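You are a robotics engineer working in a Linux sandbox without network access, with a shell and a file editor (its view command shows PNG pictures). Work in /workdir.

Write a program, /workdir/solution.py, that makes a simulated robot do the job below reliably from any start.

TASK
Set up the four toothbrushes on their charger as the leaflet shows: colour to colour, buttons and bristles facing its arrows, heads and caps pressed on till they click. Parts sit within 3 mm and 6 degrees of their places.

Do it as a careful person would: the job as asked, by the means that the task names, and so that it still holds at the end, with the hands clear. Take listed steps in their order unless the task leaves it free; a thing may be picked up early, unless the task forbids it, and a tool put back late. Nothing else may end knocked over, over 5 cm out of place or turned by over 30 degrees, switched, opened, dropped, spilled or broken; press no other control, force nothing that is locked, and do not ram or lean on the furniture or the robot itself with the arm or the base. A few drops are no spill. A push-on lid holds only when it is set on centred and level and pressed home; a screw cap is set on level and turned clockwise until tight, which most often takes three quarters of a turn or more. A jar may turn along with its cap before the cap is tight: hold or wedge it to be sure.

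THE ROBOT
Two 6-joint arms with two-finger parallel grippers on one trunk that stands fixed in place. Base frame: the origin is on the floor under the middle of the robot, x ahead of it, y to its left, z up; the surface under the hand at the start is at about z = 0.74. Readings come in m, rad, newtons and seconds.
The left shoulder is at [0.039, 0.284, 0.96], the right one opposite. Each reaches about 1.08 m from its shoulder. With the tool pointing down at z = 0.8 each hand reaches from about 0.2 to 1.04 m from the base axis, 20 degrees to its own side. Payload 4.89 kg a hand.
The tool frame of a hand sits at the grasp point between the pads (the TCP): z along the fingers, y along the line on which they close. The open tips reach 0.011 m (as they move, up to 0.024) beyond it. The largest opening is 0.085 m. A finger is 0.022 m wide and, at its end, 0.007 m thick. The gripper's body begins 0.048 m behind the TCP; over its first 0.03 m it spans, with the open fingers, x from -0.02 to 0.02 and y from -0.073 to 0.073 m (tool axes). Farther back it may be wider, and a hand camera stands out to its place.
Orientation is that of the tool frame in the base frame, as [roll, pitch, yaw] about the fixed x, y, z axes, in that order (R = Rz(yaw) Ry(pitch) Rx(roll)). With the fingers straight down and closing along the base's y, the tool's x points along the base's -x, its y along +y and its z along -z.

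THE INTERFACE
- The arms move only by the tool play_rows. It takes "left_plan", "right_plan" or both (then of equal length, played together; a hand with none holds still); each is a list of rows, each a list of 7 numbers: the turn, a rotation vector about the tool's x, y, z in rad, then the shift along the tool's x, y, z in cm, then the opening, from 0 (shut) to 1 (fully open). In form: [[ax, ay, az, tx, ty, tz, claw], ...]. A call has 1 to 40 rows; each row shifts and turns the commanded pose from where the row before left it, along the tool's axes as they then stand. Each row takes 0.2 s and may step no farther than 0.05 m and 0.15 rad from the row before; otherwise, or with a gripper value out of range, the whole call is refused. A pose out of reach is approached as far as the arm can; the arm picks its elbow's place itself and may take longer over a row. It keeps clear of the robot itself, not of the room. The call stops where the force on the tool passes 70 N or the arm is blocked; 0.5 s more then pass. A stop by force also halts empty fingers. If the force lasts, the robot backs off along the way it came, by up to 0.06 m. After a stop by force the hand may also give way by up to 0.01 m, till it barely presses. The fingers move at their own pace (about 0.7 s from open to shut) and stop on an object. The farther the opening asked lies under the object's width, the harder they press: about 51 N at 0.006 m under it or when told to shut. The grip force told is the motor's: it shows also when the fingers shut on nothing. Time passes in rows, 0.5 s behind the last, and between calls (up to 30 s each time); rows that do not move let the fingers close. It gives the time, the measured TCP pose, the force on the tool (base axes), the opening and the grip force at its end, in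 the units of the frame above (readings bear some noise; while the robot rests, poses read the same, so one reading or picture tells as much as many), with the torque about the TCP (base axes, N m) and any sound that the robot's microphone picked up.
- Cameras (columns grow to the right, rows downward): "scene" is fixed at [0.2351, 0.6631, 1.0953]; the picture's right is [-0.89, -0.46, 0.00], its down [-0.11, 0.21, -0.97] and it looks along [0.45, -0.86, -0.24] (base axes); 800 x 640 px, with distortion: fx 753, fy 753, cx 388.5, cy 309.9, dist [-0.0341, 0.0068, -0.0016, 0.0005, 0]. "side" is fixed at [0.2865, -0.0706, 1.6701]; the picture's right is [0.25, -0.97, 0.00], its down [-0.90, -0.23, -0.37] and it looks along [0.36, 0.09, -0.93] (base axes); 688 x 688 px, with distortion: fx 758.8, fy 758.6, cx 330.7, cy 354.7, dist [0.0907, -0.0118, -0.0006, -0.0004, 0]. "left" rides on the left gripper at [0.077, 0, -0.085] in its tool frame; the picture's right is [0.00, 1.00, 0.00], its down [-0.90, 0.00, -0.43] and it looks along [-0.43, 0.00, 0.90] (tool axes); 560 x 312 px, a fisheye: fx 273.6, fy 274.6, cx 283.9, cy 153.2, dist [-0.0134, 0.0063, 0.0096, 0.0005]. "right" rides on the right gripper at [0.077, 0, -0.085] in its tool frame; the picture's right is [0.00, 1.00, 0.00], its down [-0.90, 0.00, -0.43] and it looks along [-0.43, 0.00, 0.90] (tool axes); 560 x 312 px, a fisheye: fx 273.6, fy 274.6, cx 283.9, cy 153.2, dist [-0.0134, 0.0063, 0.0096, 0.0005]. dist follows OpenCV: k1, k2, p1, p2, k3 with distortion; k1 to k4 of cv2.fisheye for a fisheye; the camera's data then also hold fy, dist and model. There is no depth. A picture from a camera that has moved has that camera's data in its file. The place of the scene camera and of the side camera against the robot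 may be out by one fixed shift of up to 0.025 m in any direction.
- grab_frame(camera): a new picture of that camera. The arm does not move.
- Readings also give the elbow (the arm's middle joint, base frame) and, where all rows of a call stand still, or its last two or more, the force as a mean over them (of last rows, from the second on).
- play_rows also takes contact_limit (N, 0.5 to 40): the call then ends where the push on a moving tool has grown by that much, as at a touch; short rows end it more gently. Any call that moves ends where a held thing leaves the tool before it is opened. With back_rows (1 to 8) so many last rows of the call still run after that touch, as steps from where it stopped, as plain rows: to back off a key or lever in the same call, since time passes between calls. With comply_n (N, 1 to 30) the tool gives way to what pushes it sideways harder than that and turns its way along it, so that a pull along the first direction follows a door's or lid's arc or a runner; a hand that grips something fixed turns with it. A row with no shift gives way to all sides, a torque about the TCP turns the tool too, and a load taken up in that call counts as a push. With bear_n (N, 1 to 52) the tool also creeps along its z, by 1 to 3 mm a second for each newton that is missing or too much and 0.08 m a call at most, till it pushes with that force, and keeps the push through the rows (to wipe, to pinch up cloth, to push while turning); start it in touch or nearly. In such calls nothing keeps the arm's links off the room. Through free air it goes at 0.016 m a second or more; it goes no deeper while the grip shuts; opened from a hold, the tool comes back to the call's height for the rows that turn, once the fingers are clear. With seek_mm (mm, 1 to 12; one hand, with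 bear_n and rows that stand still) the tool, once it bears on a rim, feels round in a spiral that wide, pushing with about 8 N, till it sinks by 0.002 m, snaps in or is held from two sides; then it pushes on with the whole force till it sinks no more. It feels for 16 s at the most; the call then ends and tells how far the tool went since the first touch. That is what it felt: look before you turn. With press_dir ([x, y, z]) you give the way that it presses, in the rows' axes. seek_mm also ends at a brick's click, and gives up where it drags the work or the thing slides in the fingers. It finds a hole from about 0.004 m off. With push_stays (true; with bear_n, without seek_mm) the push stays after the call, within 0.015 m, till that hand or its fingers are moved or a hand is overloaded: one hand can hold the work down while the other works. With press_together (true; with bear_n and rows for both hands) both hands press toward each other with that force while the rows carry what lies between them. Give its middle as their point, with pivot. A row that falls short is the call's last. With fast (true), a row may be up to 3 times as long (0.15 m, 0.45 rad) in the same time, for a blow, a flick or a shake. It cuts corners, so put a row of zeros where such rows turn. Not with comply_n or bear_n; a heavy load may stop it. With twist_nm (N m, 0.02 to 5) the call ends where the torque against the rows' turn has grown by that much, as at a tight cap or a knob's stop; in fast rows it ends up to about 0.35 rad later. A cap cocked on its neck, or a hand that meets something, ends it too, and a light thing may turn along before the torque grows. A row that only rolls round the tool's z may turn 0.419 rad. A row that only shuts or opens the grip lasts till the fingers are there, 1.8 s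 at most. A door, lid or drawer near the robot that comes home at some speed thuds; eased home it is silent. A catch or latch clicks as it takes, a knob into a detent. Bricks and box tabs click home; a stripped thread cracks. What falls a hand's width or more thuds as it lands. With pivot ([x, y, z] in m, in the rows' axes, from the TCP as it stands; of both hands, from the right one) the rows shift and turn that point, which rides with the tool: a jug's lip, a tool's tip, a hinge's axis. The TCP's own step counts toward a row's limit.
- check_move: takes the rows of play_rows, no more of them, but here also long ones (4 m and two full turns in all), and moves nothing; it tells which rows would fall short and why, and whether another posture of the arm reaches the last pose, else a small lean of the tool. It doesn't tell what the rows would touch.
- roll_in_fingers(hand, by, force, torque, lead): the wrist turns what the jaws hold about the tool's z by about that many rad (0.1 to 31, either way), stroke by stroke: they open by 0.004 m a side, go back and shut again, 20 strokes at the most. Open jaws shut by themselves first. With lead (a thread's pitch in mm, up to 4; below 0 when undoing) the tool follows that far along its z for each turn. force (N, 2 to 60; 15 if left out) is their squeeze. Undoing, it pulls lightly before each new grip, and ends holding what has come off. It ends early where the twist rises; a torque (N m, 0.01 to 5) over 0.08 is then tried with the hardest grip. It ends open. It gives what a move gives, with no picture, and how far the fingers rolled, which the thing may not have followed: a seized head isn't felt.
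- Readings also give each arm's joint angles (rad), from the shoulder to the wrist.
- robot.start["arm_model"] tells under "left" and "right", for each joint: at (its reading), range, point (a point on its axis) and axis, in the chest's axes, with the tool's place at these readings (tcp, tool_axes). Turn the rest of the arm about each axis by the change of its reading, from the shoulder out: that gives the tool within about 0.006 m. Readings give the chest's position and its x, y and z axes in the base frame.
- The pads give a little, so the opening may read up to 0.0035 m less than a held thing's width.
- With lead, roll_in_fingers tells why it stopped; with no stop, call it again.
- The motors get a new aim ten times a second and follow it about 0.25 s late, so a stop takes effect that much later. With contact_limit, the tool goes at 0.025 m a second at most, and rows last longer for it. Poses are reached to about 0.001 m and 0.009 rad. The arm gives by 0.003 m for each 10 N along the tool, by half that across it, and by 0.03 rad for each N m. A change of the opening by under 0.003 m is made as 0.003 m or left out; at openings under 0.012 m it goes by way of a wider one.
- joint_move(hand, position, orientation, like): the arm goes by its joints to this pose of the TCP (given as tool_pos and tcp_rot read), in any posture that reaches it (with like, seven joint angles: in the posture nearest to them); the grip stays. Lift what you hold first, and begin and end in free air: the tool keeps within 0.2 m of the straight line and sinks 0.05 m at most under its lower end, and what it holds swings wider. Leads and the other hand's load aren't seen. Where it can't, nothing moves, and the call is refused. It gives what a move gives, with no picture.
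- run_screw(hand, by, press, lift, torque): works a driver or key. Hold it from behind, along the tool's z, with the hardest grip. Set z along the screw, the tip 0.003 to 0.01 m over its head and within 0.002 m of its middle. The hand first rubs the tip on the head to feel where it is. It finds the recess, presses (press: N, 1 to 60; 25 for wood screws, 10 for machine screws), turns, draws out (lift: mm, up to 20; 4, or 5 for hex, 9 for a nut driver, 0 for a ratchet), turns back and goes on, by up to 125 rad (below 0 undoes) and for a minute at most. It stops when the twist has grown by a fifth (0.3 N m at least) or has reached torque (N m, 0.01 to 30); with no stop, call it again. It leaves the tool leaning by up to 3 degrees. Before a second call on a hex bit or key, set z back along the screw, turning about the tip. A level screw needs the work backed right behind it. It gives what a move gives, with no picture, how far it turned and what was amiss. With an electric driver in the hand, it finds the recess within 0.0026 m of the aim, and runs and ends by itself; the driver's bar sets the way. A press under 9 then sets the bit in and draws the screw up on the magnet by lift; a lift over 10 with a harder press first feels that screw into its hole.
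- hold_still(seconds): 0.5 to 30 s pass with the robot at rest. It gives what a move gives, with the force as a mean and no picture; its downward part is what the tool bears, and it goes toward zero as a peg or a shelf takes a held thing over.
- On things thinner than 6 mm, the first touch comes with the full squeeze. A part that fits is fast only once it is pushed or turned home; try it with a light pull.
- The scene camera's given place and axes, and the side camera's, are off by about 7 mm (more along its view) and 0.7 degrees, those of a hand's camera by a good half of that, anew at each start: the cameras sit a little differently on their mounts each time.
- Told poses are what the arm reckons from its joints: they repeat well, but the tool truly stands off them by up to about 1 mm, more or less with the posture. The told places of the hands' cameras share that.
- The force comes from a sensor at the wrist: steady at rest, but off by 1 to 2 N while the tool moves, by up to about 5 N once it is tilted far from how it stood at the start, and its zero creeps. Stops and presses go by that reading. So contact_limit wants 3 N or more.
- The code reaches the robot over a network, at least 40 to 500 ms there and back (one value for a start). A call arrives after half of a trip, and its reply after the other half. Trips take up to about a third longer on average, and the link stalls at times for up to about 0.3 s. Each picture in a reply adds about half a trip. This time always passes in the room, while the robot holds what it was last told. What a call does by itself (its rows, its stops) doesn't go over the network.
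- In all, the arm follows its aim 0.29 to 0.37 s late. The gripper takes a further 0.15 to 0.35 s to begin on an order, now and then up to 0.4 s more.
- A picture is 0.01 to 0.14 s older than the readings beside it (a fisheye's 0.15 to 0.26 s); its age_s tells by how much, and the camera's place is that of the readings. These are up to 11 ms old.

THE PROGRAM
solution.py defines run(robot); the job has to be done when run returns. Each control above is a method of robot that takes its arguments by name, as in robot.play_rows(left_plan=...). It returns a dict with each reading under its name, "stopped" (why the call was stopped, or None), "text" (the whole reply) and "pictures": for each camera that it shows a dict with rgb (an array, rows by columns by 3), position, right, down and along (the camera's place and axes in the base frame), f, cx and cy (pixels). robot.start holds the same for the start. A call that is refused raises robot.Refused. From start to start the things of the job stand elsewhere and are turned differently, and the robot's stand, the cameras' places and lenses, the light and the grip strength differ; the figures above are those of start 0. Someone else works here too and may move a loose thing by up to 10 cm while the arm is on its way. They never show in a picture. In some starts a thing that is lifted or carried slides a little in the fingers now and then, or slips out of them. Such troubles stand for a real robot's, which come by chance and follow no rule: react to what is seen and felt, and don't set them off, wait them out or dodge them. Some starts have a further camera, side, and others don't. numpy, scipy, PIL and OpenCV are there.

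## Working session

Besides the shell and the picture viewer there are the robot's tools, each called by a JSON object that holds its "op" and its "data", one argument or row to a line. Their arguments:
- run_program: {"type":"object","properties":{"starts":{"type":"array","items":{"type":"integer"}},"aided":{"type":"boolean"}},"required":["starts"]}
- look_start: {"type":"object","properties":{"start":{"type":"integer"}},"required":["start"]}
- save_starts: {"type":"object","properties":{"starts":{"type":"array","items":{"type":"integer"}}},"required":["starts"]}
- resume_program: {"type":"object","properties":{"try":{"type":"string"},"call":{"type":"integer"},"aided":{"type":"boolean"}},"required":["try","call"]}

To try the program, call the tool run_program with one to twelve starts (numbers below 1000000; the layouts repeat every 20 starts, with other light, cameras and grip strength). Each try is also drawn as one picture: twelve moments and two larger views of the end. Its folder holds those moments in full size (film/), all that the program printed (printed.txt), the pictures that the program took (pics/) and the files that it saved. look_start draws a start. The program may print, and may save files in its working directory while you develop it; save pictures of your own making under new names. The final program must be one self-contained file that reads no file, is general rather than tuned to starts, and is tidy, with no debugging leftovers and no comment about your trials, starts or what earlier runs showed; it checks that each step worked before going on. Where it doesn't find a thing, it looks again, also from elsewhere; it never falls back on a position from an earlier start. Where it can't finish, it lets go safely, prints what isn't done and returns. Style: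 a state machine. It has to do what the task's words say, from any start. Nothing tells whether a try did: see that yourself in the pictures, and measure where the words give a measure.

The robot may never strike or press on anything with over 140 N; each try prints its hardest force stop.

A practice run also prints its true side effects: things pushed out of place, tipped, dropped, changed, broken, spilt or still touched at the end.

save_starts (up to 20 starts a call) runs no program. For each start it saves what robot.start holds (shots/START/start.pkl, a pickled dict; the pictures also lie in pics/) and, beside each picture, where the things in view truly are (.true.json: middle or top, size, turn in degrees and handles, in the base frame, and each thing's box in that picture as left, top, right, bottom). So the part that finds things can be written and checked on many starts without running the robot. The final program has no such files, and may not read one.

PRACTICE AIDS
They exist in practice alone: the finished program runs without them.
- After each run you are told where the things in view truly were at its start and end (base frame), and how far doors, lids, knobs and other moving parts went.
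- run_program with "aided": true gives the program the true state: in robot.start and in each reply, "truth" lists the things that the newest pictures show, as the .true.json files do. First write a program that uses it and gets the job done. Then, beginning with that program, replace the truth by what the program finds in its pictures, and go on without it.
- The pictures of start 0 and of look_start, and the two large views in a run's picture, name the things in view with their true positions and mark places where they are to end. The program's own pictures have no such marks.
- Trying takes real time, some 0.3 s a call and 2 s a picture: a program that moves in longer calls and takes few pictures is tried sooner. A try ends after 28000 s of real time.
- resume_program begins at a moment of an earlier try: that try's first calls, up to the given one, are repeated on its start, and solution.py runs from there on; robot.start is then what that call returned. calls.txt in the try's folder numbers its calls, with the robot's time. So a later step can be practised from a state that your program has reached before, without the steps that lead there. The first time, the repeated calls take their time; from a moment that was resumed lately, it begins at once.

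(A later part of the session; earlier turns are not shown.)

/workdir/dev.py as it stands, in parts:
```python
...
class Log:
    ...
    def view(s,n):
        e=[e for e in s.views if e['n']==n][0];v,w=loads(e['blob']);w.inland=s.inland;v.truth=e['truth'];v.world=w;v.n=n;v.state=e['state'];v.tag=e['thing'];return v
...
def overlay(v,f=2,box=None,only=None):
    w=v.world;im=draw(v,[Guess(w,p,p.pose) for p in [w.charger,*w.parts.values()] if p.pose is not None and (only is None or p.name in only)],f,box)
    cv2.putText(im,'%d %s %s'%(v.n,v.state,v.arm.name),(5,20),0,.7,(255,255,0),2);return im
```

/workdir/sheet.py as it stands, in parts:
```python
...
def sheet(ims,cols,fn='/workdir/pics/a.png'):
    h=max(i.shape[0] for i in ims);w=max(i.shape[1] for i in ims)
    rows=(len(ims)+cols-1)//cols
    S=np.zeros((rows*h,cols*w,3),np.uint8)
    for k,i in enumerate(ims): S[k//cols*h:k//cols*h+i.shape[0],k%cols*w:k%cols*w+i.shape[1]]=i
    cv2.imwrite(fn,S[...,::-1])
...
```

```bash
cd /workdir && cat src/d_find.py src/f_plan.py
```

```text
# ------------------------------------------------------------ finding things

CELL = 0.003
MAP_X, MAP_Y = np.arange(0.15, 1.2, CELL), np.arange(-0.85, 0.85, CELL)


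def plan_view(views, height, names):
    """Maps of a level plane: for each layer, its mean over the views that show each cell, and their count."""
    points = lattice(MAP_X, MAP_Y, [height]).reshape(len(MAP_X), len(MAP_Y), 3).astype(np.float32)
    sums, count = dict.fromkeys(names, 0), 0
    for view in views:
        pixels = view.project(points)
        shown = view.sample("open", pixels)
        count = count + shown
        for name in names:
            sums[name] = sums[name] + shown * view.sample(name, pixels)
    return {name: total / np.maximum(count, 1) for name, total in sums.items()}, count


def on_map(chart, points):
    cells = (points[..., :2] - [MAP_X[0], MAP_Y[0]]) / CELL
    return ndimage.map_coordinates(chart, np.moveaxis(cells, -1, 0), order=1)


def peaks(chart, height, blur, least, allowed=lambda points: slice(None)):
    """The places of a map's local maxima, highest first."""
    chart = ndimage.gaussian_filter(chart, blur / CELL)
    i, j = np.nonzero((chart == ndimage.maximum_filter(chart, 9)) & (chart > least))
    places = np.c_[MAP_X[i], MAP_Y[j], np.full(len(i), height)][np.argsort(-chart[i, j])]
    return places[allowed(places)][:12]


def find_charger(world, views):
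    """Look for four cups of the four colours in a row; the arrows tell the front. True if found."""
    height = world.table + RIM
    charts, count = plan_view(views, height, COLOURS)
    charts = {colour: chart * (count > 1.5) for colour, chart in charts.items()}
    spots = {colour: peaks(charts[colour], height, 0.01, 0.25) for colour in COLOURS}
    smooth = {colour: ndimage.gaussian_filter(charts[colour], 0.01 / CELL) for colour in COLOURS}
    rows = []
    for order in itertools.permutations(COLOURS):
        for first, last in itertools.product(spots[order[0]], spots[order[-1]]):
            if abs(norm(last - first) - np.ptp(CUP_PLACES)) < 0.02:
                middle, row = (first + last) / 2, unit(last - first)
                score = min(on_map(smooth[c], (middle + y * row)[None])[0] for c, y in zip(order, CUP_PLACES))
                rows.append((score, order, frame(Z, np.cross(row, Z), middle - (RIM - 0.005) * Z)))
    rows = sorted((row for row in rows if row[0] > 0.2), key=lambda row: row[0])[-2:]

    def agreement(row):
        _, world.charger.order, start = row
        guesses = [Guess(world, world.charger, start, marks=True) for _ in views]
        for guess, view in zip(guesses, views):
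            fit([guess], [view], reaches=(10, 6, 3, 2))
        return sum(guess.support[0][0] for guess in guesses)

    if rows:
        _, world.charger.order, world.charger.pose = max(rows, key=agreement)
    return bool(rows)


def climb(score, tries, spread, rounds=6):
    """A narrowing random search round the best of the poses tried. Returns a pose and its score."""
    random = np.random.default_rng(0)
    for scale in 0.65 ** np.arange(rounds):
        steps = np.vstack([np.zeros(6), random.normal(0, scale, (100, 6)) * spread])
        tries = tries[np.argmax(score(tries))] @ nudge(steps)
    scores = score(tries)
    return tries[np.argmax(scores)], scores.max()


def find_outline(wood, height, sides, allowed):
    """The level pose at which bare wood begins along the sides, which run anticlockwise."""
    sides = np.pad(np.array(sides), ((0, 0), (0, 0), (0, 1)))
    points = np.vstack(np.linspace(sides[:, 0], sides[:, 1], 12)[1:-1])
    outward = np.tile(unit(np.cross(sides[:, 1] - sides[:, 0], Z)), (10, 1))

    def contrast(poses):
        return np.mean([np.sign(off) * on_map(wood, carry(poses, points + off * outward))
                        for off in (-0.012, -0.003, 0.003, 0.012)], (0, 2)) * 2

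    grid = lattice(MAP_X[::4], MAP_Y[::4], [height], np.arange(-16, 17, 4) * DEG)
    grid = grid[allowed(grid[:, :3])]
    best, score = climb(contrast, shift(grid[:, :3]) @ spin(grid[:, 3]), (0.01, 0.01, 0, 0, 0, 0.04))
    return best if score > 0.45 else None


def find_furniture(world, views):
    """Map the table top, and on it the board and the leaflet's foot. True if both were found."""
    low, high = (plan_view(views, world.table + rise, ["wood"])[0]["wood"] for rise in (0, BOARD[1, 2]))
    patches, _ = ndimage.label(low > 0.6)
    sizes = np.bincount(patches.ravel(), low.ravel() > 0.6)
    hull = cv2.convexHull(np.argwhere(patches == np.argmax(sizes))[:, ::-1].astype(np.int32))
    world.inland = ndimage.distance_transform_edt(cv2.fillConvexPoly(np.zeros(low.shape), hull, 1)) * CELL
    world.walls = min(world.walls[0], MAP_Y[hull[..., 0].min()]), max(world.walls[1], MAP_Y[hull[..., 0].max()])

    def covered(points):
        return (on_map(world.inland, points) > 0.05) & (on_map(ndimage.uniform_filter(low, 25), points) < 0.2)

    corners = BOARD[1, :2] * np.array([[1, 1], [-1, 1], [-1, -1], [1, -1], [1, 1]])
    world.board = find_outline(high, world.table, list(zip(corners, corners[1:])), covered)
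    corners = np.array([[0.03, 1], [0, 1], [0, 0], [0, -1], [0.03, -1]]) * [1, LEAFLET_WIDTH / 2]
    world.leaflet = find_outline(low, world.table, list(zip(corners, corners[1:])),
                                 lambda points: covered(points + 0.05 * X) & (world.off_board(points + 0.05 * X) > 0))
    return world.board is not None and world.leaflet is not None


def likeness(part, views, middles):
    """How well the part's colour fills its outline and ends there, with the body's middle at each pose."""
    shape, half = part.shape, part.shape.coloured / 2
    rise = np.linspace(-0.85, 0.85, 6)[:, None] * half
    cosine, sine, _ = heading(np.linspace(0.6, np.pi - 0.6, 4)).T[..., None]
    axis, middle = middles[:, None, :3, 2], middles[:, None, :3, 3]
    spine = middle + rise * axis
    total, count = 0, 0
    for view in views:
        sight = unit(middle - view.eye)
        side = unit(np.cross(axis, sight))
        up, tip = np.cross(sight, side), dot(axis, sight)[..., None]
        edge = [spine + sign * shape.radius_at(half + rise) * side for sign in (-1, 1)]
        outward = [sign * side + 0 * rise for sign in (-1, 1)]
        for sign, bulge in ((-1, -abs(tip)), (1, abs(tip) if shape.coloured == shape.length else tip)):
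            edge.append(middle + sign * half * axis
                        + shape.radius_at(half + sign * half) * (cosine * side + sine * bulge * up))
            outward.append(unit(cosine * sign * bulge * side + sign * sine * up))
        edge, outward = np.concatenate(edge, 1), np.concatenate(outward, 1) * 0.0022
        inner, outer, core = (view.at(part.colour, points).mean(1) for points in (edge - outward, edge + outward, spine))
        shown = view.at("open", middle[:, 0])
        total, count = total + shown * (0.7 * inner + 0.3 * core - outer), count + shown
    return total / np.maximum(count, min(len(views), 2))


def both_ways(part, t):
    """The pose and its reverse, as far as the part could rest so and its outline would hardly tell."""
    ways = [t, t @ pose(rot(np.pi * X), part.shape.coloured * Z)]
    return [way for way in ways[:1 if part.shape is HEAD else 2] if way[2, 2] > -0.7 or part.shape is not HANDLE]


def settle(world, part, start, views):
    """Fit a loose part, as standing or lying flat if the pictures allow that. Returns the guess."""
    shape, half = part.shape, part.shape.coloured / 2
    free = Guess(world, part, start, (0.01, 0.01, 0.01, 0.15, 0.15, 0.01), start @ shift(half * Z))
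    fit([free], views)
    axis, middle = free.pose[:3, 2], along(free.pose, half)
    if abs(axis[2]) > 0.7:
        axis, height = np.sign(axis[2]) * Z, half
    else:
        dip = 3 * DEG * (shape is HEAD)
        axis, height = unit(axis * [1, 1, 0]) - dip * Z, shape.radius - dip * half / 2
    middle = np.r_[middle[:2], world.ground(middle) + height]
    resting = Guess(world, part, frame(axis, free.pose[:3, 0], middle) @ shift(-half * Z),
                    (0.01, 0.01, 3e-4, 0.002, 0.002, 0.1), shift(middle))
    fit([resting], views, reaches=(4, 3, 2, 2))
    return resting if resting.match > free.match - 0.06 else free


def search(world, part, views):
    """Look for the part anywhere on the table in these pictures. Returns its pose or None."""
    shape, half = part.shape, part.shape.coloured / 2
    taken = world.lookalikes(part)

    def possible(points):
        return ((on_map(world.inland, points) > 0) & (world.room_distance(points + 0.008 * Z) > 0)
                & (np.min(norm(points[:, None] - taken[:, :3]) - taken[:, 3], 1) > 0.002))

    found = []
    lying = frame(heading(np.arange(0, 360, 20) * DEG), Z, np.zeros(3))
    for rise, turns in ((half, np.eye(4)[None]), (shape.radius, lying)):
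        height = world.table + BOARD[1, 2] / 2 + rise
        charts, count = plan_view(views, height, [part.colour])
        for spot in peaks(charts[part.colour] * (count > 1.5), height, 0.005, 0.2, possible):
            spot[2] = world.ground(spot) + rise
            nearest = sorted(views, key=lambda view: norm(view.eye - spot) - view.at("open", spot))[:5]
            starts = shift(spot) @ turns[:, None] @ shift(np.outer(np.linspace(-0.6, 0.6, 5), half * Z))
            middle, score = climb(lambda poses: likeness(part, nearest, poses), np.vstack(starts),
                                  (0.004, 0.004, 0.005, 0.15, 0.15, 0))
            if score > 0.3 and possible(middle[None, :3, 3])[0]:
                found.append((score, middle @ shift(-half * Z)))
    starts = [way for _, start in sorted(found, key=lambda entry: entry[0])[-3:] for way in both_ways(part, start)]
    if part.tries and world.mate(part).seated:
        starts += [world.seat(part) @ shift(rise * Z) for rise in np.linspace(0, OVERLAP[shape], 4)]
    guesses = [settle(world, part, start, views) for start in starts]
    guesses = [guess for guess in guesses if guess.match > 0.5 and np.sum(guess.matches > 0.7) > 1]
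    return max(guesses, key=lambda guess: np.sum(guess.support, 0) @ [2, -1]).pose if guesses else None


def foot_evidence(guess, view):
    """Signs that a part is not the other way round: a cap's dark mouth, a handle's white shoulder."""
    eye = local(guess.pose, view.eye[None])[0]
    toward = guess.pose @ spin(np.arctan2(eye[1], eye[0]))
    if guess.thing.shape is CAP:
        hole = carry(toward, np.vstack([circle(radius, 0, 12) for radius in (0.002, 0.004, 0.006)]))
        far_rim = carry(toward, 0.0096 * heading(np.arange(100, 261, 10) * DEG))
        inside, rim = (view.at("rgb", points) @ [0.3, 0.59, 0.11] + 1 for points in (hole, far_rim))
        facing = -unit(eye)[2] * view.sees(np.vstack([hole, far_rim]), guess.blockers).all()
        return np.clip(8 * (0.86 - np.percentile(inside, 25) / np.median(rim)), -1, 1) * ramp(facing, 0.2, 0.45)
    heights, sides = lattice(np.linspace(0.105, 0.118, 8), [-1, 1]).T[..., None]
    inner, outer = (carry(toward, heights * Z + sides * (HANDLE.radius_at(heights) + off) * Y)
                    for off in (-0.0012, 0.0012))
    step = np.log((view.at("rgb", inner) + 10) / (view.at("rgb", outer) + 10))[:, 2]
    return 3 * np.sum(abs((step * view.sees(outer, guess.blockers)).reshape(-1, 2).mean(0)))


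def find_foot(world, part, views):
    """Put the part's pose the right way round. True if the pictures told clearly."""
    ways = both_ways(part, part.pose)
    if len(ways) == 1:
        return True
    guesses = [settle(world, part, way, views) for way in ways]
    evidence = [3 * guess.match + sum(foot_evidence(guess, view) for view in views) for guess in guesses]
    part.pose = guesses[np.argmax(evidence)].pose
    return np.ptp(evidence) > 0.9


# A head's back plate and bristles as boxes (low corners, high corners), and the height of its coloured tufts.
BRUSH = np.array([[[-5, -5, 50], [-1, -4.1, 51]], [[-1, 5, 70], [6.8, 4.1, 69]]]) * MM
BAND_HEIGHT, BAND_HALF = 59.6 * MM, 2.8 * MM


def front_evidence(part, poses, view, blockers):
    """How well a handle's white marks, or a head's coloured tufts, show where each pose puts them."""
    eyes = local(poses, view.eye[None])
    if part.shape is HANDLE:
        spots = np.r_[STRIPE_HEIGHTS[::2], BUTTON_HEIGHT + np.array([-0.002, 0, 0.002])][:, None] * Z
        aside = np.where(spots[:, 2] > 0.07, 0.55, 0.27)
        normals = np.vstack([heading(sign * aside) for sign in (0, -1, 1)])
        points = np.tile(spots, (3, 1)) + STRIPE_FACE * normals
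        facing = ramp(unit(eyes[:, 0, :2] - STRIPE_FACE * X[:2])[:, 0], 0.35, 0.6)
        points = carry(poses, points)
        mark, left, right = np.split(view.at(part.colour, points), 3, 1)
        seen = view.sees(np.vstack(points[:, :len(spots)]), blockers).reshape(mark.shape)
        return facing * np.mean(seen * ((left + right) / 2 - mark), 1)
    middle = along(poses[0], BAND_HEIGHT)
    window = lattice(*[np.arange(-11, 11.1, 0.8) * MM] * 2, [0])
    points = carry(frame(middle - view.eye, poses[0, :3, 2], middle), window)
    points = points[view.sees(points, blockers)]
    if len(points) < len(window) / 2:
        return np.zeros(len(poses))
    rays = local(poses, points) - eyes
    plate, bristles = np.moveaxis(np.minimum(ray_box(eyes[:, :, None], rays, *BRUSH), 9), -1, 0)
    tufts = (bristles < plate) & (abs(eyes[..., 2] + bristles * rays[..., 2] - BAND_HEIGHT) < BAND_HALF)
    heights = np.arange(0.002, HEAD.coloured, 0.002)
    neck = behind_balls(view.eye, points, placed(poses[0], np.c_[np.outer(heights, Z), HEAD.radius_at(heights)]))
    expected, coloured = tufts | (neck & (bristles == plate)), view.at(part.colour, points)
    return (expected @ coloured) / (np.maximum(expected, coloured).sum(1) + 1)


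def find_front(world, part, views):
    """Turn the part's pose about its axis to where its front is seen. True if the pictures told clearly."""
    turns = np.arange(0, 360, 3) * DEG
    poses, blockers = part.pose @ spin(turns), world.obstacles([part])
    evidence = sum(front_evidence(part, poses, view, blockers) for view in views)
    best = np.argmax(ndimage.gaussian_filter1d(evidence, 1.5, mode="wrap"))
    clear = evidence[best] - evidence[abs(wrap(turns - turns[best])) > 40 * DEG].max() > 0.25
    if clear:
        part.pose = poses[best]
    return clear


# ----------------------------------------------------------- planning grasps

PAD_HALF = 0.011
SPARE = 0.014
SQUEEZE = 0.008
STANDOFF = 0.05
# Heights at which a part may be gripped, with its width there; the first is the grip for seating it.
GRIPS = {HANDLE: np.array([(98, 28), (62, 28), (30, 28)]) * MM,
         HEAD: np.array([(51.5, 10), (17.5, 15), (39, 7.2), (9, 15)]) * MM,
         CAP: np.array([(18, 24), (12, 24)]) * MM}

Goals = namedtuple("Goals", "poses cost")
Move = namedtuple("Move", "arm grasp goal cost")


class Grasp:
    """A tool pose in a thing's frame, with the openings before, on and while squeezing the thing."""

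    def __init__(self, tool, width, cost=0.0, seats=False, spare=SPARE):
        self.tool, self.width, self.cost, self.seats = tool, width, cost, seats
        self.wide, self.tight = width + spare, max(width - SQUEEZE, 0)


def pinch(point, closing, onto, tilt, shallow, width):
    """The tool pose that takes this point at its fingertips, `shallow` short of their middle."""
    fingers = rot(tilt * closing) @ onto
    return frame(fingers, np.cross(closing, fingers), point - shallow * onto - (fingertip(width) - PAD_HALF) * fingers)


def grasps_for(part):
    """The ways to grip the part as it rests, with the fingers pointing somewhat down."""
    shape, down = part.shape, -part.pose[2, :3]
    standing = abs(down[2]) > 0.9
    sides = (np.arange(-180, 180, 15) if standing else bearing(down) / DEG + np.array([0, -20, 20])) * DEG
    shallows = [0] if standing else [0, 0.003, 0.006, 0.008, 0.0105, 0.012]
    grasps = []
    for side, rise, shallow, flip in lattice(sides, np.arange(-90, 91, 10) * DEG, shallows, [1, -1]):
        onto, closing = heading(side), heading(side + np.pi / 2)
        if (np.cos(rise) * onto - np.sin(rise) * Z) @ down < 0.3:
            continue
        for rank, (height, width) in enumerate(GRIPS[shape]):
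            by_brush = shape is HEAD and rank == 0
            if by_brush and not (standing and abs(np.sin(side)) < 0.01):
                continue
            tool = pinch(height * Z, flip * closing, onto, flip * rise, shallow, width)
            cost = 40 * shallow + 0.2 * rank + (0.2 if shape is CAP else 0.8) * (np.pi / 2 - rise)
            cost += 0.25 * (shape is HANDLE) * abs(bearing(tool[:3, 0]))
            seats = rank == 0 and (shape is CAP or upright(part) and rise > 45 * DEG)
            grasps.append(Grasp(tool, width, cost, seats))
    if shape is CAP and not standing:
        grasps += [Grasp(pinch(CAP.length / 2 * Z, flip * Z, heading(bearing(down)), tilt, shallow, CAP.length),
                         CAP.length, 40 * shallow)
                   for tilt, shallow, flip in lattice(np.arange(-50, 51, 10) * DEG, shallows[:3], [1, -1])]
    return grasps


def charger_grasps():
    """The fingers dip into the two middle cups and close on the walls between them."""
    tools = frame(-Z, np.array([X, -X]), (RIM + 0.005) * Z)
    return [Grasp(tool, 0.039, spare=0.01) for tool in tools]


def backed(tools, distance):
    return tools @ shift(-distance * Z)


def access_cost(world, arm, thing, tools, grasp, lift):
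    """What it costs to close or open the hand at each tool pose; infinite where there is no room."""
    q, able = arm.linkage.angles(tools)
    cost = np.where(able, 0.4 * (1 + tools[:, 2, 2]) + 0.3 * abs(q[:, 4]) + ramp(abs(q[:, 5]), 2.2, 3.2)
                    + ramp(q[:, 2], 0.6, 0.2) - 0.8 * arm.side * tools[:, 1, 3], np.inf)
    for poses, width in ((tools, grasp.width), (tools, grasp.wide), (shift(lift * Z) @ tools, grasp.width),
                         *((backed(tools, share * STANDOFF), grasp.wide) for share in (0.3, 0.6, 1))):
        alive = np.isfinite(cost)
        room = world.room_at(arm, poses[alive], width, ignore=[thing])
        cost[alive] += np.where(room > 0.0012, 0.0015 / np.maximum(room, 0.0012), np.inf)
    return cost


def cheapest_goal(world, arm, thing, grasp, goals, lift):
    cost = goals.cost + access_cost(world, arm, thing, goals.poses @ grasp.tool, grasp, lift)
    return (cost.min(), goals.poses[np.argmin(cost)]) if len(cost) else (np.inf, None)


def plan_move(world, thing, grasps, goals_for, lift):
    """The best arm, grasp and goal for moving the thing, or None."""
    picks = []
    for arm, width in itertools.product(world.arms, sorted({grasp.width for grasp in grasps})):
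        alike = [grasp for grasp in grasps if grasp.width == width]
        tools = np.array([grasp.tool for grasp in alike])
        costs = access_cost(world, arm, thing, thing.pose @ tools, alike[0], lift)
        low, high, _ = hand_boxes(alike[0].wide)
        for cost, grasp in zip(costs, alike):
            if np.isfinite(cost) and (thing is world.charger or 0.002 < np.min(
                    box_distance(local(grasp.tool, thing.balls[:, :3])[:, None], low, high) - thing.balls[:, 3:])):
                picks.append((cost + grasp.cost, arm, grasp))
    least, best = np.inf, None
    for rank, (cost, arm, grasp) in enumerate(sorted(picks, key=lambda pick: pick[0])[:120]):
        if best and rank >= 40:
            break
        more, goal = cheapest_goal(world, arm, thing, grasp, goals_for(grasp), lift)
        if cost + more < least:
            least, best = cost + more, Move(arm, grasp, goal, cost + more)
    return best


def free_spots(world, thing, radius):
    """Places where a thing of this radius rests flat, and a cost that is low where there is room all round."""
    spots = lattice(np.arange(0.36, 0.85, 0.02), np.arange(-0.36, 0.37, 0.02), [world.table])
    off_board = world.off_board(spots)
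    spots[:, 2] += BOARD[1, 2] * (off_board < 0)
    others = world.obstacles([thing])
    room = np.min(norm(spots[:, None, :2] - others[:, :2]) - others[:, 3] - 0.3 * (others[:, 2] - world.table),
                  axis=1, initial=1)
    room = np.minimum(room, -local(world.leaflet, spots)[:, 0] - 0.05)
    inland = on_map(world.inland, spots)
    flat = (abs(off_board) > radius + 0.01) & (inland > radius + 0.03) & (room > radius)
    return spots[flat], (3 * ramp(room - radius, 0.12, 0) + 3 * ramp(inland, 0.2, 0))[flat]


def resting_goals(world, part, standing):
    """A function that lists, for a grasp, where the part could be stood up or laid down in the open."""
    spots, cost = free_spots(world, part, 0.03 if standing else max(part.shape.length / 2, 0.05))
    cost = cost + norm(spots[:, :2] - [0.58, 0])
    chosen = []
    for i in np.argsort(cost):
        if len(chosen) < 3 and all(norm(spots[i] - spots[chosen]) > 0.1):
            chosen.append(i)

    def goals_for(grasp):
        if standing:
            poses = spin(np.arange(0, 360, 30) * DEG)
        else:
            overhead = np.cross(grasp.tool[:3, 1], Z)
            behind = along(grasp.tool, -0.05)
            overhead = overhead * np.sign(overhead @ behind) if norm(overhead) > 0.5 else behind
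            poses = (frame(heading(np.arange(120, 241, 30) * DEG), Z, part.shape.radius * Z)
                     @ spin(-bearing(overhead)) @ shift(-part.shape.length / 2 * Z))
        return Goals((shift(spots[chosen])[:, None] @ poses).reshape(-1, 4, 4), np.repeat(cost[chosen], len(poses)))

    return goals_for


def seat_goals(world, part):
    """A cap is round and may go on turned any way."""
    turns = np.arange(0, 360, 15 if part.shape is CAP else 360) * DEG
    return Goals(world.seat(part) @ spin(turns), np.zeros(len(turns)))


def charger_goals(world):
    """Flat places between the arms, with the arrows toward the robot."""
    spots, cost = free_spots(world, world.charger, PLATE[1, 0])
    poses = shift(spots) @ spin(np.pi)
    cost = cost + 5 * abs(spots[:, 1]) + 2 * abs(spots[:, 0] - 0.52)
    off_board = world.off_board(carry(poses, lattice(*PLATE.T[:2], [0])))
    others = world.obstacles([world.charger])
    room = np.min(box_distance(local(poses, others[:, :3])[..., :2], *PLATE[:, :2]) - others[:, 3], 1, initial=1)
    fits = np.flatnonzero((np.all(off_board > 0.012, 1) | np.all(off_board < -0.005, 1)) & (room > 0.03))
    cost += 3 * ramp(room, 0.13, 0)
    best = fits[np.argsort(cost[fits])[:8]]
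    return Goals(poses[best], cost[best])
```

```bash
cd /workdir && cat hook.py dev.py build.sh sheet.py
```

```text
# ---- development hook
import pickle, time, sys, traceback, base64, zlib
np.set_printoptions(suppress=True, linewidth=200, legacy='1.25')
RESUME = None
class Spy:
    def __init__(s, robot):
        s.r, s.start, s.Refused, s.n, s.t, s.truth = robot, robot.start, robot.Refused, 0, 0, {}
        s.f = open('trace.txt', 'w'); s.views = []; s.states = []
    def log(s, *a): print('[%d %.0fs]' % (s.n, s.t), *a, file=s.f, flush=True)
    def after(s, r):
        s.n += 1; s.t = r.get('time_s', s.t)
        for t in r.get('truth') or []: s.truth[t['name']] = t
        return r
    def play_rows(s, **k):
        r = s.after(s.r.play_rows(**k)); h = 'left' if 'left_plan' in k else 'right'
        odd = [x for x in r if ' ' in x and 'joint' not in x and 'chest' not in x]
        if r['stopped'] or r.get('heard') or odd or s.state in ('press', 'push') or np.abs(r[h + '_ft_force']).max() > 10:
            s.log('     ', h, 'z', r[h + '_tool_pos'][2], 'F', np.round(r[h + '_ft_force'], 0), 'w', r[h + '_gripper_width'], (r['stopped'] or '')[:40], r.get('heard') or '', odd or '')
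        return r
    def grab_frame(s, **k): return s.after(s.r.grab_frame(**k))
    def __getstate__(s): return {}
def tname(n): return 'family charger' if n == 'charger' else n.replace(' handle', ' toothbrush handle').replace(' head', ' brush head').replace(' cap', ' brush cap')
def describe(spy, th):
    if th is None or th.pose is None: return th and th.name + ' None'
    c = carry(th.pose, np.array([[.006, 0, .019]]))[0] if th.name == 'charger' else along(th.pose, th.shape.length / 2)
    out = '%s %s tilt %.1f yaw %.1f' % (th.name, c.round(4), angle_between(th.pose[:3, 2], Z) / DEG, wrap(bearing(th.pose[:3, 0]) + np.pi / 2) / DEG)
    t = spy.truth.get(tname(th.name))
    return out + (' | err %s T %s %s' % (((c - t['centre']) * 1e3).round(1), t['tilt'], t['yaw']) if t else '')
View.__getstate__ = lambda v: dict(v.__dict__, layers={})
def run(robot):
    global look, fit
    spy = Spy(robot); job = Job(spy); first = 'survey'; spy.state = ''
    if RESUME:
        first, blob = pickle.loads(zlib.decompress(base64.b64decode(RESUME))); job = loads(blob)
        for a in job.world.arms: a.robot = spy
    look0, fit0 = look, fit
    def look(world, arm):
        v = look0(world, arm)
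        spy.views.append(dict(n=spy.n, state=spy.state, thing=job.thing and job.thing.name, blob=dumps((v, world), True), truth=dict(spy.truth)))
        return v
    def fit(guesses, views, *a, **k):
        fit0(guesses, views, *a, **k); who = sys._getframe(1).f_code.co_name
        if who not in ('settle', 'agreement'):
            for g in guesses:
                keep = g.thing.pose; g.thing.pose = g.pose; d = gap(g.pose, g.start)
                spy.log('   fit', who, g.matches.round(2) if len(views) < 6 else round(g.match, 2), 'moved %.1f %.1f' % (d[0] * 1e3, d[1] / DEG), describe(spy, g.thing)); g.thing.pose = keep
    def wrapped(name):
        f = getattr(Job, name)
        def g(self):
            spy.state = name; spy.states.append((spy.n, name, dumps(self)))
            spy.log(name, 'cpu %.0f' % time.process_time(), describe(spy, self.thing) if name in ('pick', 'plan_part', 'choose') else '')
            if name == 'pick':
                m = self.move; t = self.thing.pose @ m.grasp.tool; u = m.goal @ m.grasp.tool
                spy.log('   plan', m.arm.name, 'seat' if self.to_seat else 'stage', 'cost %.2f' % m.cost, 'w', m.grasp.width, 'at', (m.grasp.tool[:3, 3] * 1e3).round(0), 'pick z', t[:3, 2].round(2), 'x', t[:3, 0].round(2), 'place z', u[:3, 2].round(2), 'x', u[:3, 0].round(2), u[:3, 3].round(3))
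            try: return f(self)
            except Setback as e: spy.log('SETBACK', e); raise
            finally:
                if name == 'identify':
                    for p in self.world.parts.values():
                        if not p.seated: spy.log('      found', describe(spy, p))
        g.__name__ = name; setattr(Job, name, g)
    for name, f in list(vars(Job).items()):
        if callable(f) and f.__code__.co_argcount == 1 and name not in ('run', 'park', 'follow_charger'): wrapped(name)
    if RESUME:
        def once():
            del job.survey; return getattr(job, first)
        job.survey = once
    try: job.run()
    except Exception: spy.log(traceback.format_exc()); raise
    finally:
        spy.log('END setbacks', job.setbacks); pickle.dump((spy.views, spy.states, job.world.inland), open('log.pkl', 'wb'))
def dumps(o, view=False):
    import io
    class P(pickle.Pickler):
        def persistent_id(s, x):
            if isinstance(x, Shape): return x.name.upper()
            if isinstance(x, type) and globals().get(x.__name__) is x and x is not Rotation: return x.__name__
            if isinstance(x, Spy) or (isinstance(x, View) and not view): return 'None'
            if isinstance(x, np.ndarray) and x.shape == (len(MAP_X), len(MAP_Y)): return 'None' if view else zlib.compress((x > 0).tobytes())
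    b = io.BytesIO(); P(b).dump(o); return b.getvalue()
def loads(b):
    import io
    class U(pickle.Unpickler):
        def persistent_load(s, i):
            if isinstance(i, bytes): return ndimage.distance_transform_edt(np.frombuffer(zlib.decompress(i), bool).reshape(len(MAP_X), -1)) * CELL
            return globals().get(i)
    return U(io.BytesIO(b)).load()
import glob,pickle,time,sys
for f in sorted(glob.glob('/workdir/src/[a-z]_*.py'))+['/workdir/hook.py']: exec(compile(open(f).read(),f,'exec'))
from sheet import sheet,up
np.set_printoptions(suppress=True,linewidth=200)
S12=[0,1,2,4,6,8,12,13,14,15,16,18]
class FA:
    def __init__(s,n): s.name=n;s.mount_error=np.eye(4)
def nm(t): return t.replace(' handle',' toothbrush handle').replace(' head',' brush head').replace(' cap',' brush cap')
def data(s,cal=True):
    L=pickle.load(open(f'/workdir/runs/006_start{s}/log.pkl','rb'));A={n:FA(n) for n in('left','right')};V=[]
    for l in L:
        v=View(l['pic'],A[l['arm']],[(l['tool'],l['width'])]);v.tag=l['tag'];v.truth=l['truth'];V.append(v)
    for a in A.values(): a.palette=Palette([v for v in V if v.arm is a and v.tag=='survey'])
    if cal:
        M=pickle.load(open('/workdir/cal.pkl','rb'))
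        for n,a in A.items(): a.mount_error=M[s,n][0];a.chg=M[s,n][1]
    return A,V
def draw(v,guesses,f=4,box=None):
    im=up(v.raw,f);P=[]
    for g in guesses:
        pts,miss,_=g.edge_errors(v,2)
        for p,m in zip(v.project(pts),miss):
            cv2.circle(im,tuple(((p+.5)*f-.5).round().astype(int).tolist()),1,(0,255,255) if abs(m)<1.2 else (255,0,0),-1);P.append(p)
    if box:
        P=P or [v.centre]
        c=(np.min(P,0)+np.max(P,0))/2*f;im=cv2.getRectSubPix(im,box,tuple(map(float,c)))
    return im
np.set_printoptions(legacy='1.25')
def world_of(s):
    A,V=data(s);w=World([]);w.charger.pose=A['left'].chg
    find_furniture(w,[v for v in V if v.tag=='survey']);return w,A,V

class Log:
    def __init__(s,name):
        s.views,s.states,s.inland=pickle.load(open(glob.glob(f'/workdir/runs/*{name}/log.pkl')[-1],'rb'))
    def view(s,n):
        e=[e for e in s.views if e['n']==n][0];v,w=loads(e['blob']);w.inland=s.inland;v.truth=e['truth'];v.world=w;v.n=n;v.state=e['state'];v.tag=e['thing'];return v
    def span(s,a,b): return [s.view(e['n']) for e in s.views if a<=e['n']<=b]
    def job(s,n,name=None): return loads([e for e in s.states if e[0]==n and name in(None,e[1])][-1][2])
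def part_of(w,name): return w.charger if name=='charger' else [p for p in w.parts.values() if p.name==name][0]
def overlay(v,f=2,box=None,only=None):
    w=v.world;im=draw(v,[Guess(w,p,p.pose) for p in [w.charger,*w.parts.values()] if p.pose is not None and (only is None or p.name in only)],f,box)
    cv2.putText(im,'%d %s %s'%(v.n,v.state,v.arm.name),(5,20),0,.7,(255,255,0),2);return im
#!/bin/sh
cd /workdir; cat src/[a-z]_*.py > solution.py; [ "$1" = final ] || cat hook.py >> solution.py; python -m py_compile solution.py
import sys,pickle,cv2,numpy as np
def sheet(ims,cols,fn='/workdir/pics/a.png'):
    h=max(i.shape[0] for i in ims);w=max(i.shape[1] for i in ims)
    rows=(len(ims)+cols-1)//cols
    S=np.zeros((rows*h,cols*w,3),np.uint8)
    for k,i in enumerate(ims): S[k//cols*h:k//cols*h+i.shape[0],k%cols*w:k%cols*w+i.shape[1]]=i
    cv2.imwrite(fn,S[...,::-1])
def up(i,f): return cv2.resize(i,None,fx=f,fy=f,interpolation=cv2.INTER_CUBIC)
```

```bash
cd /workdir && cat > t12.py <<'E'
from dev import *
L=Log('007_start0')
ims=[overlay(L.view(n),2) for n in (97,142,189,191,239,241)]
sheet(ims,2)
E
OMP_NUM_THREADS=1 python t12.py
```

```text
(no output)
```

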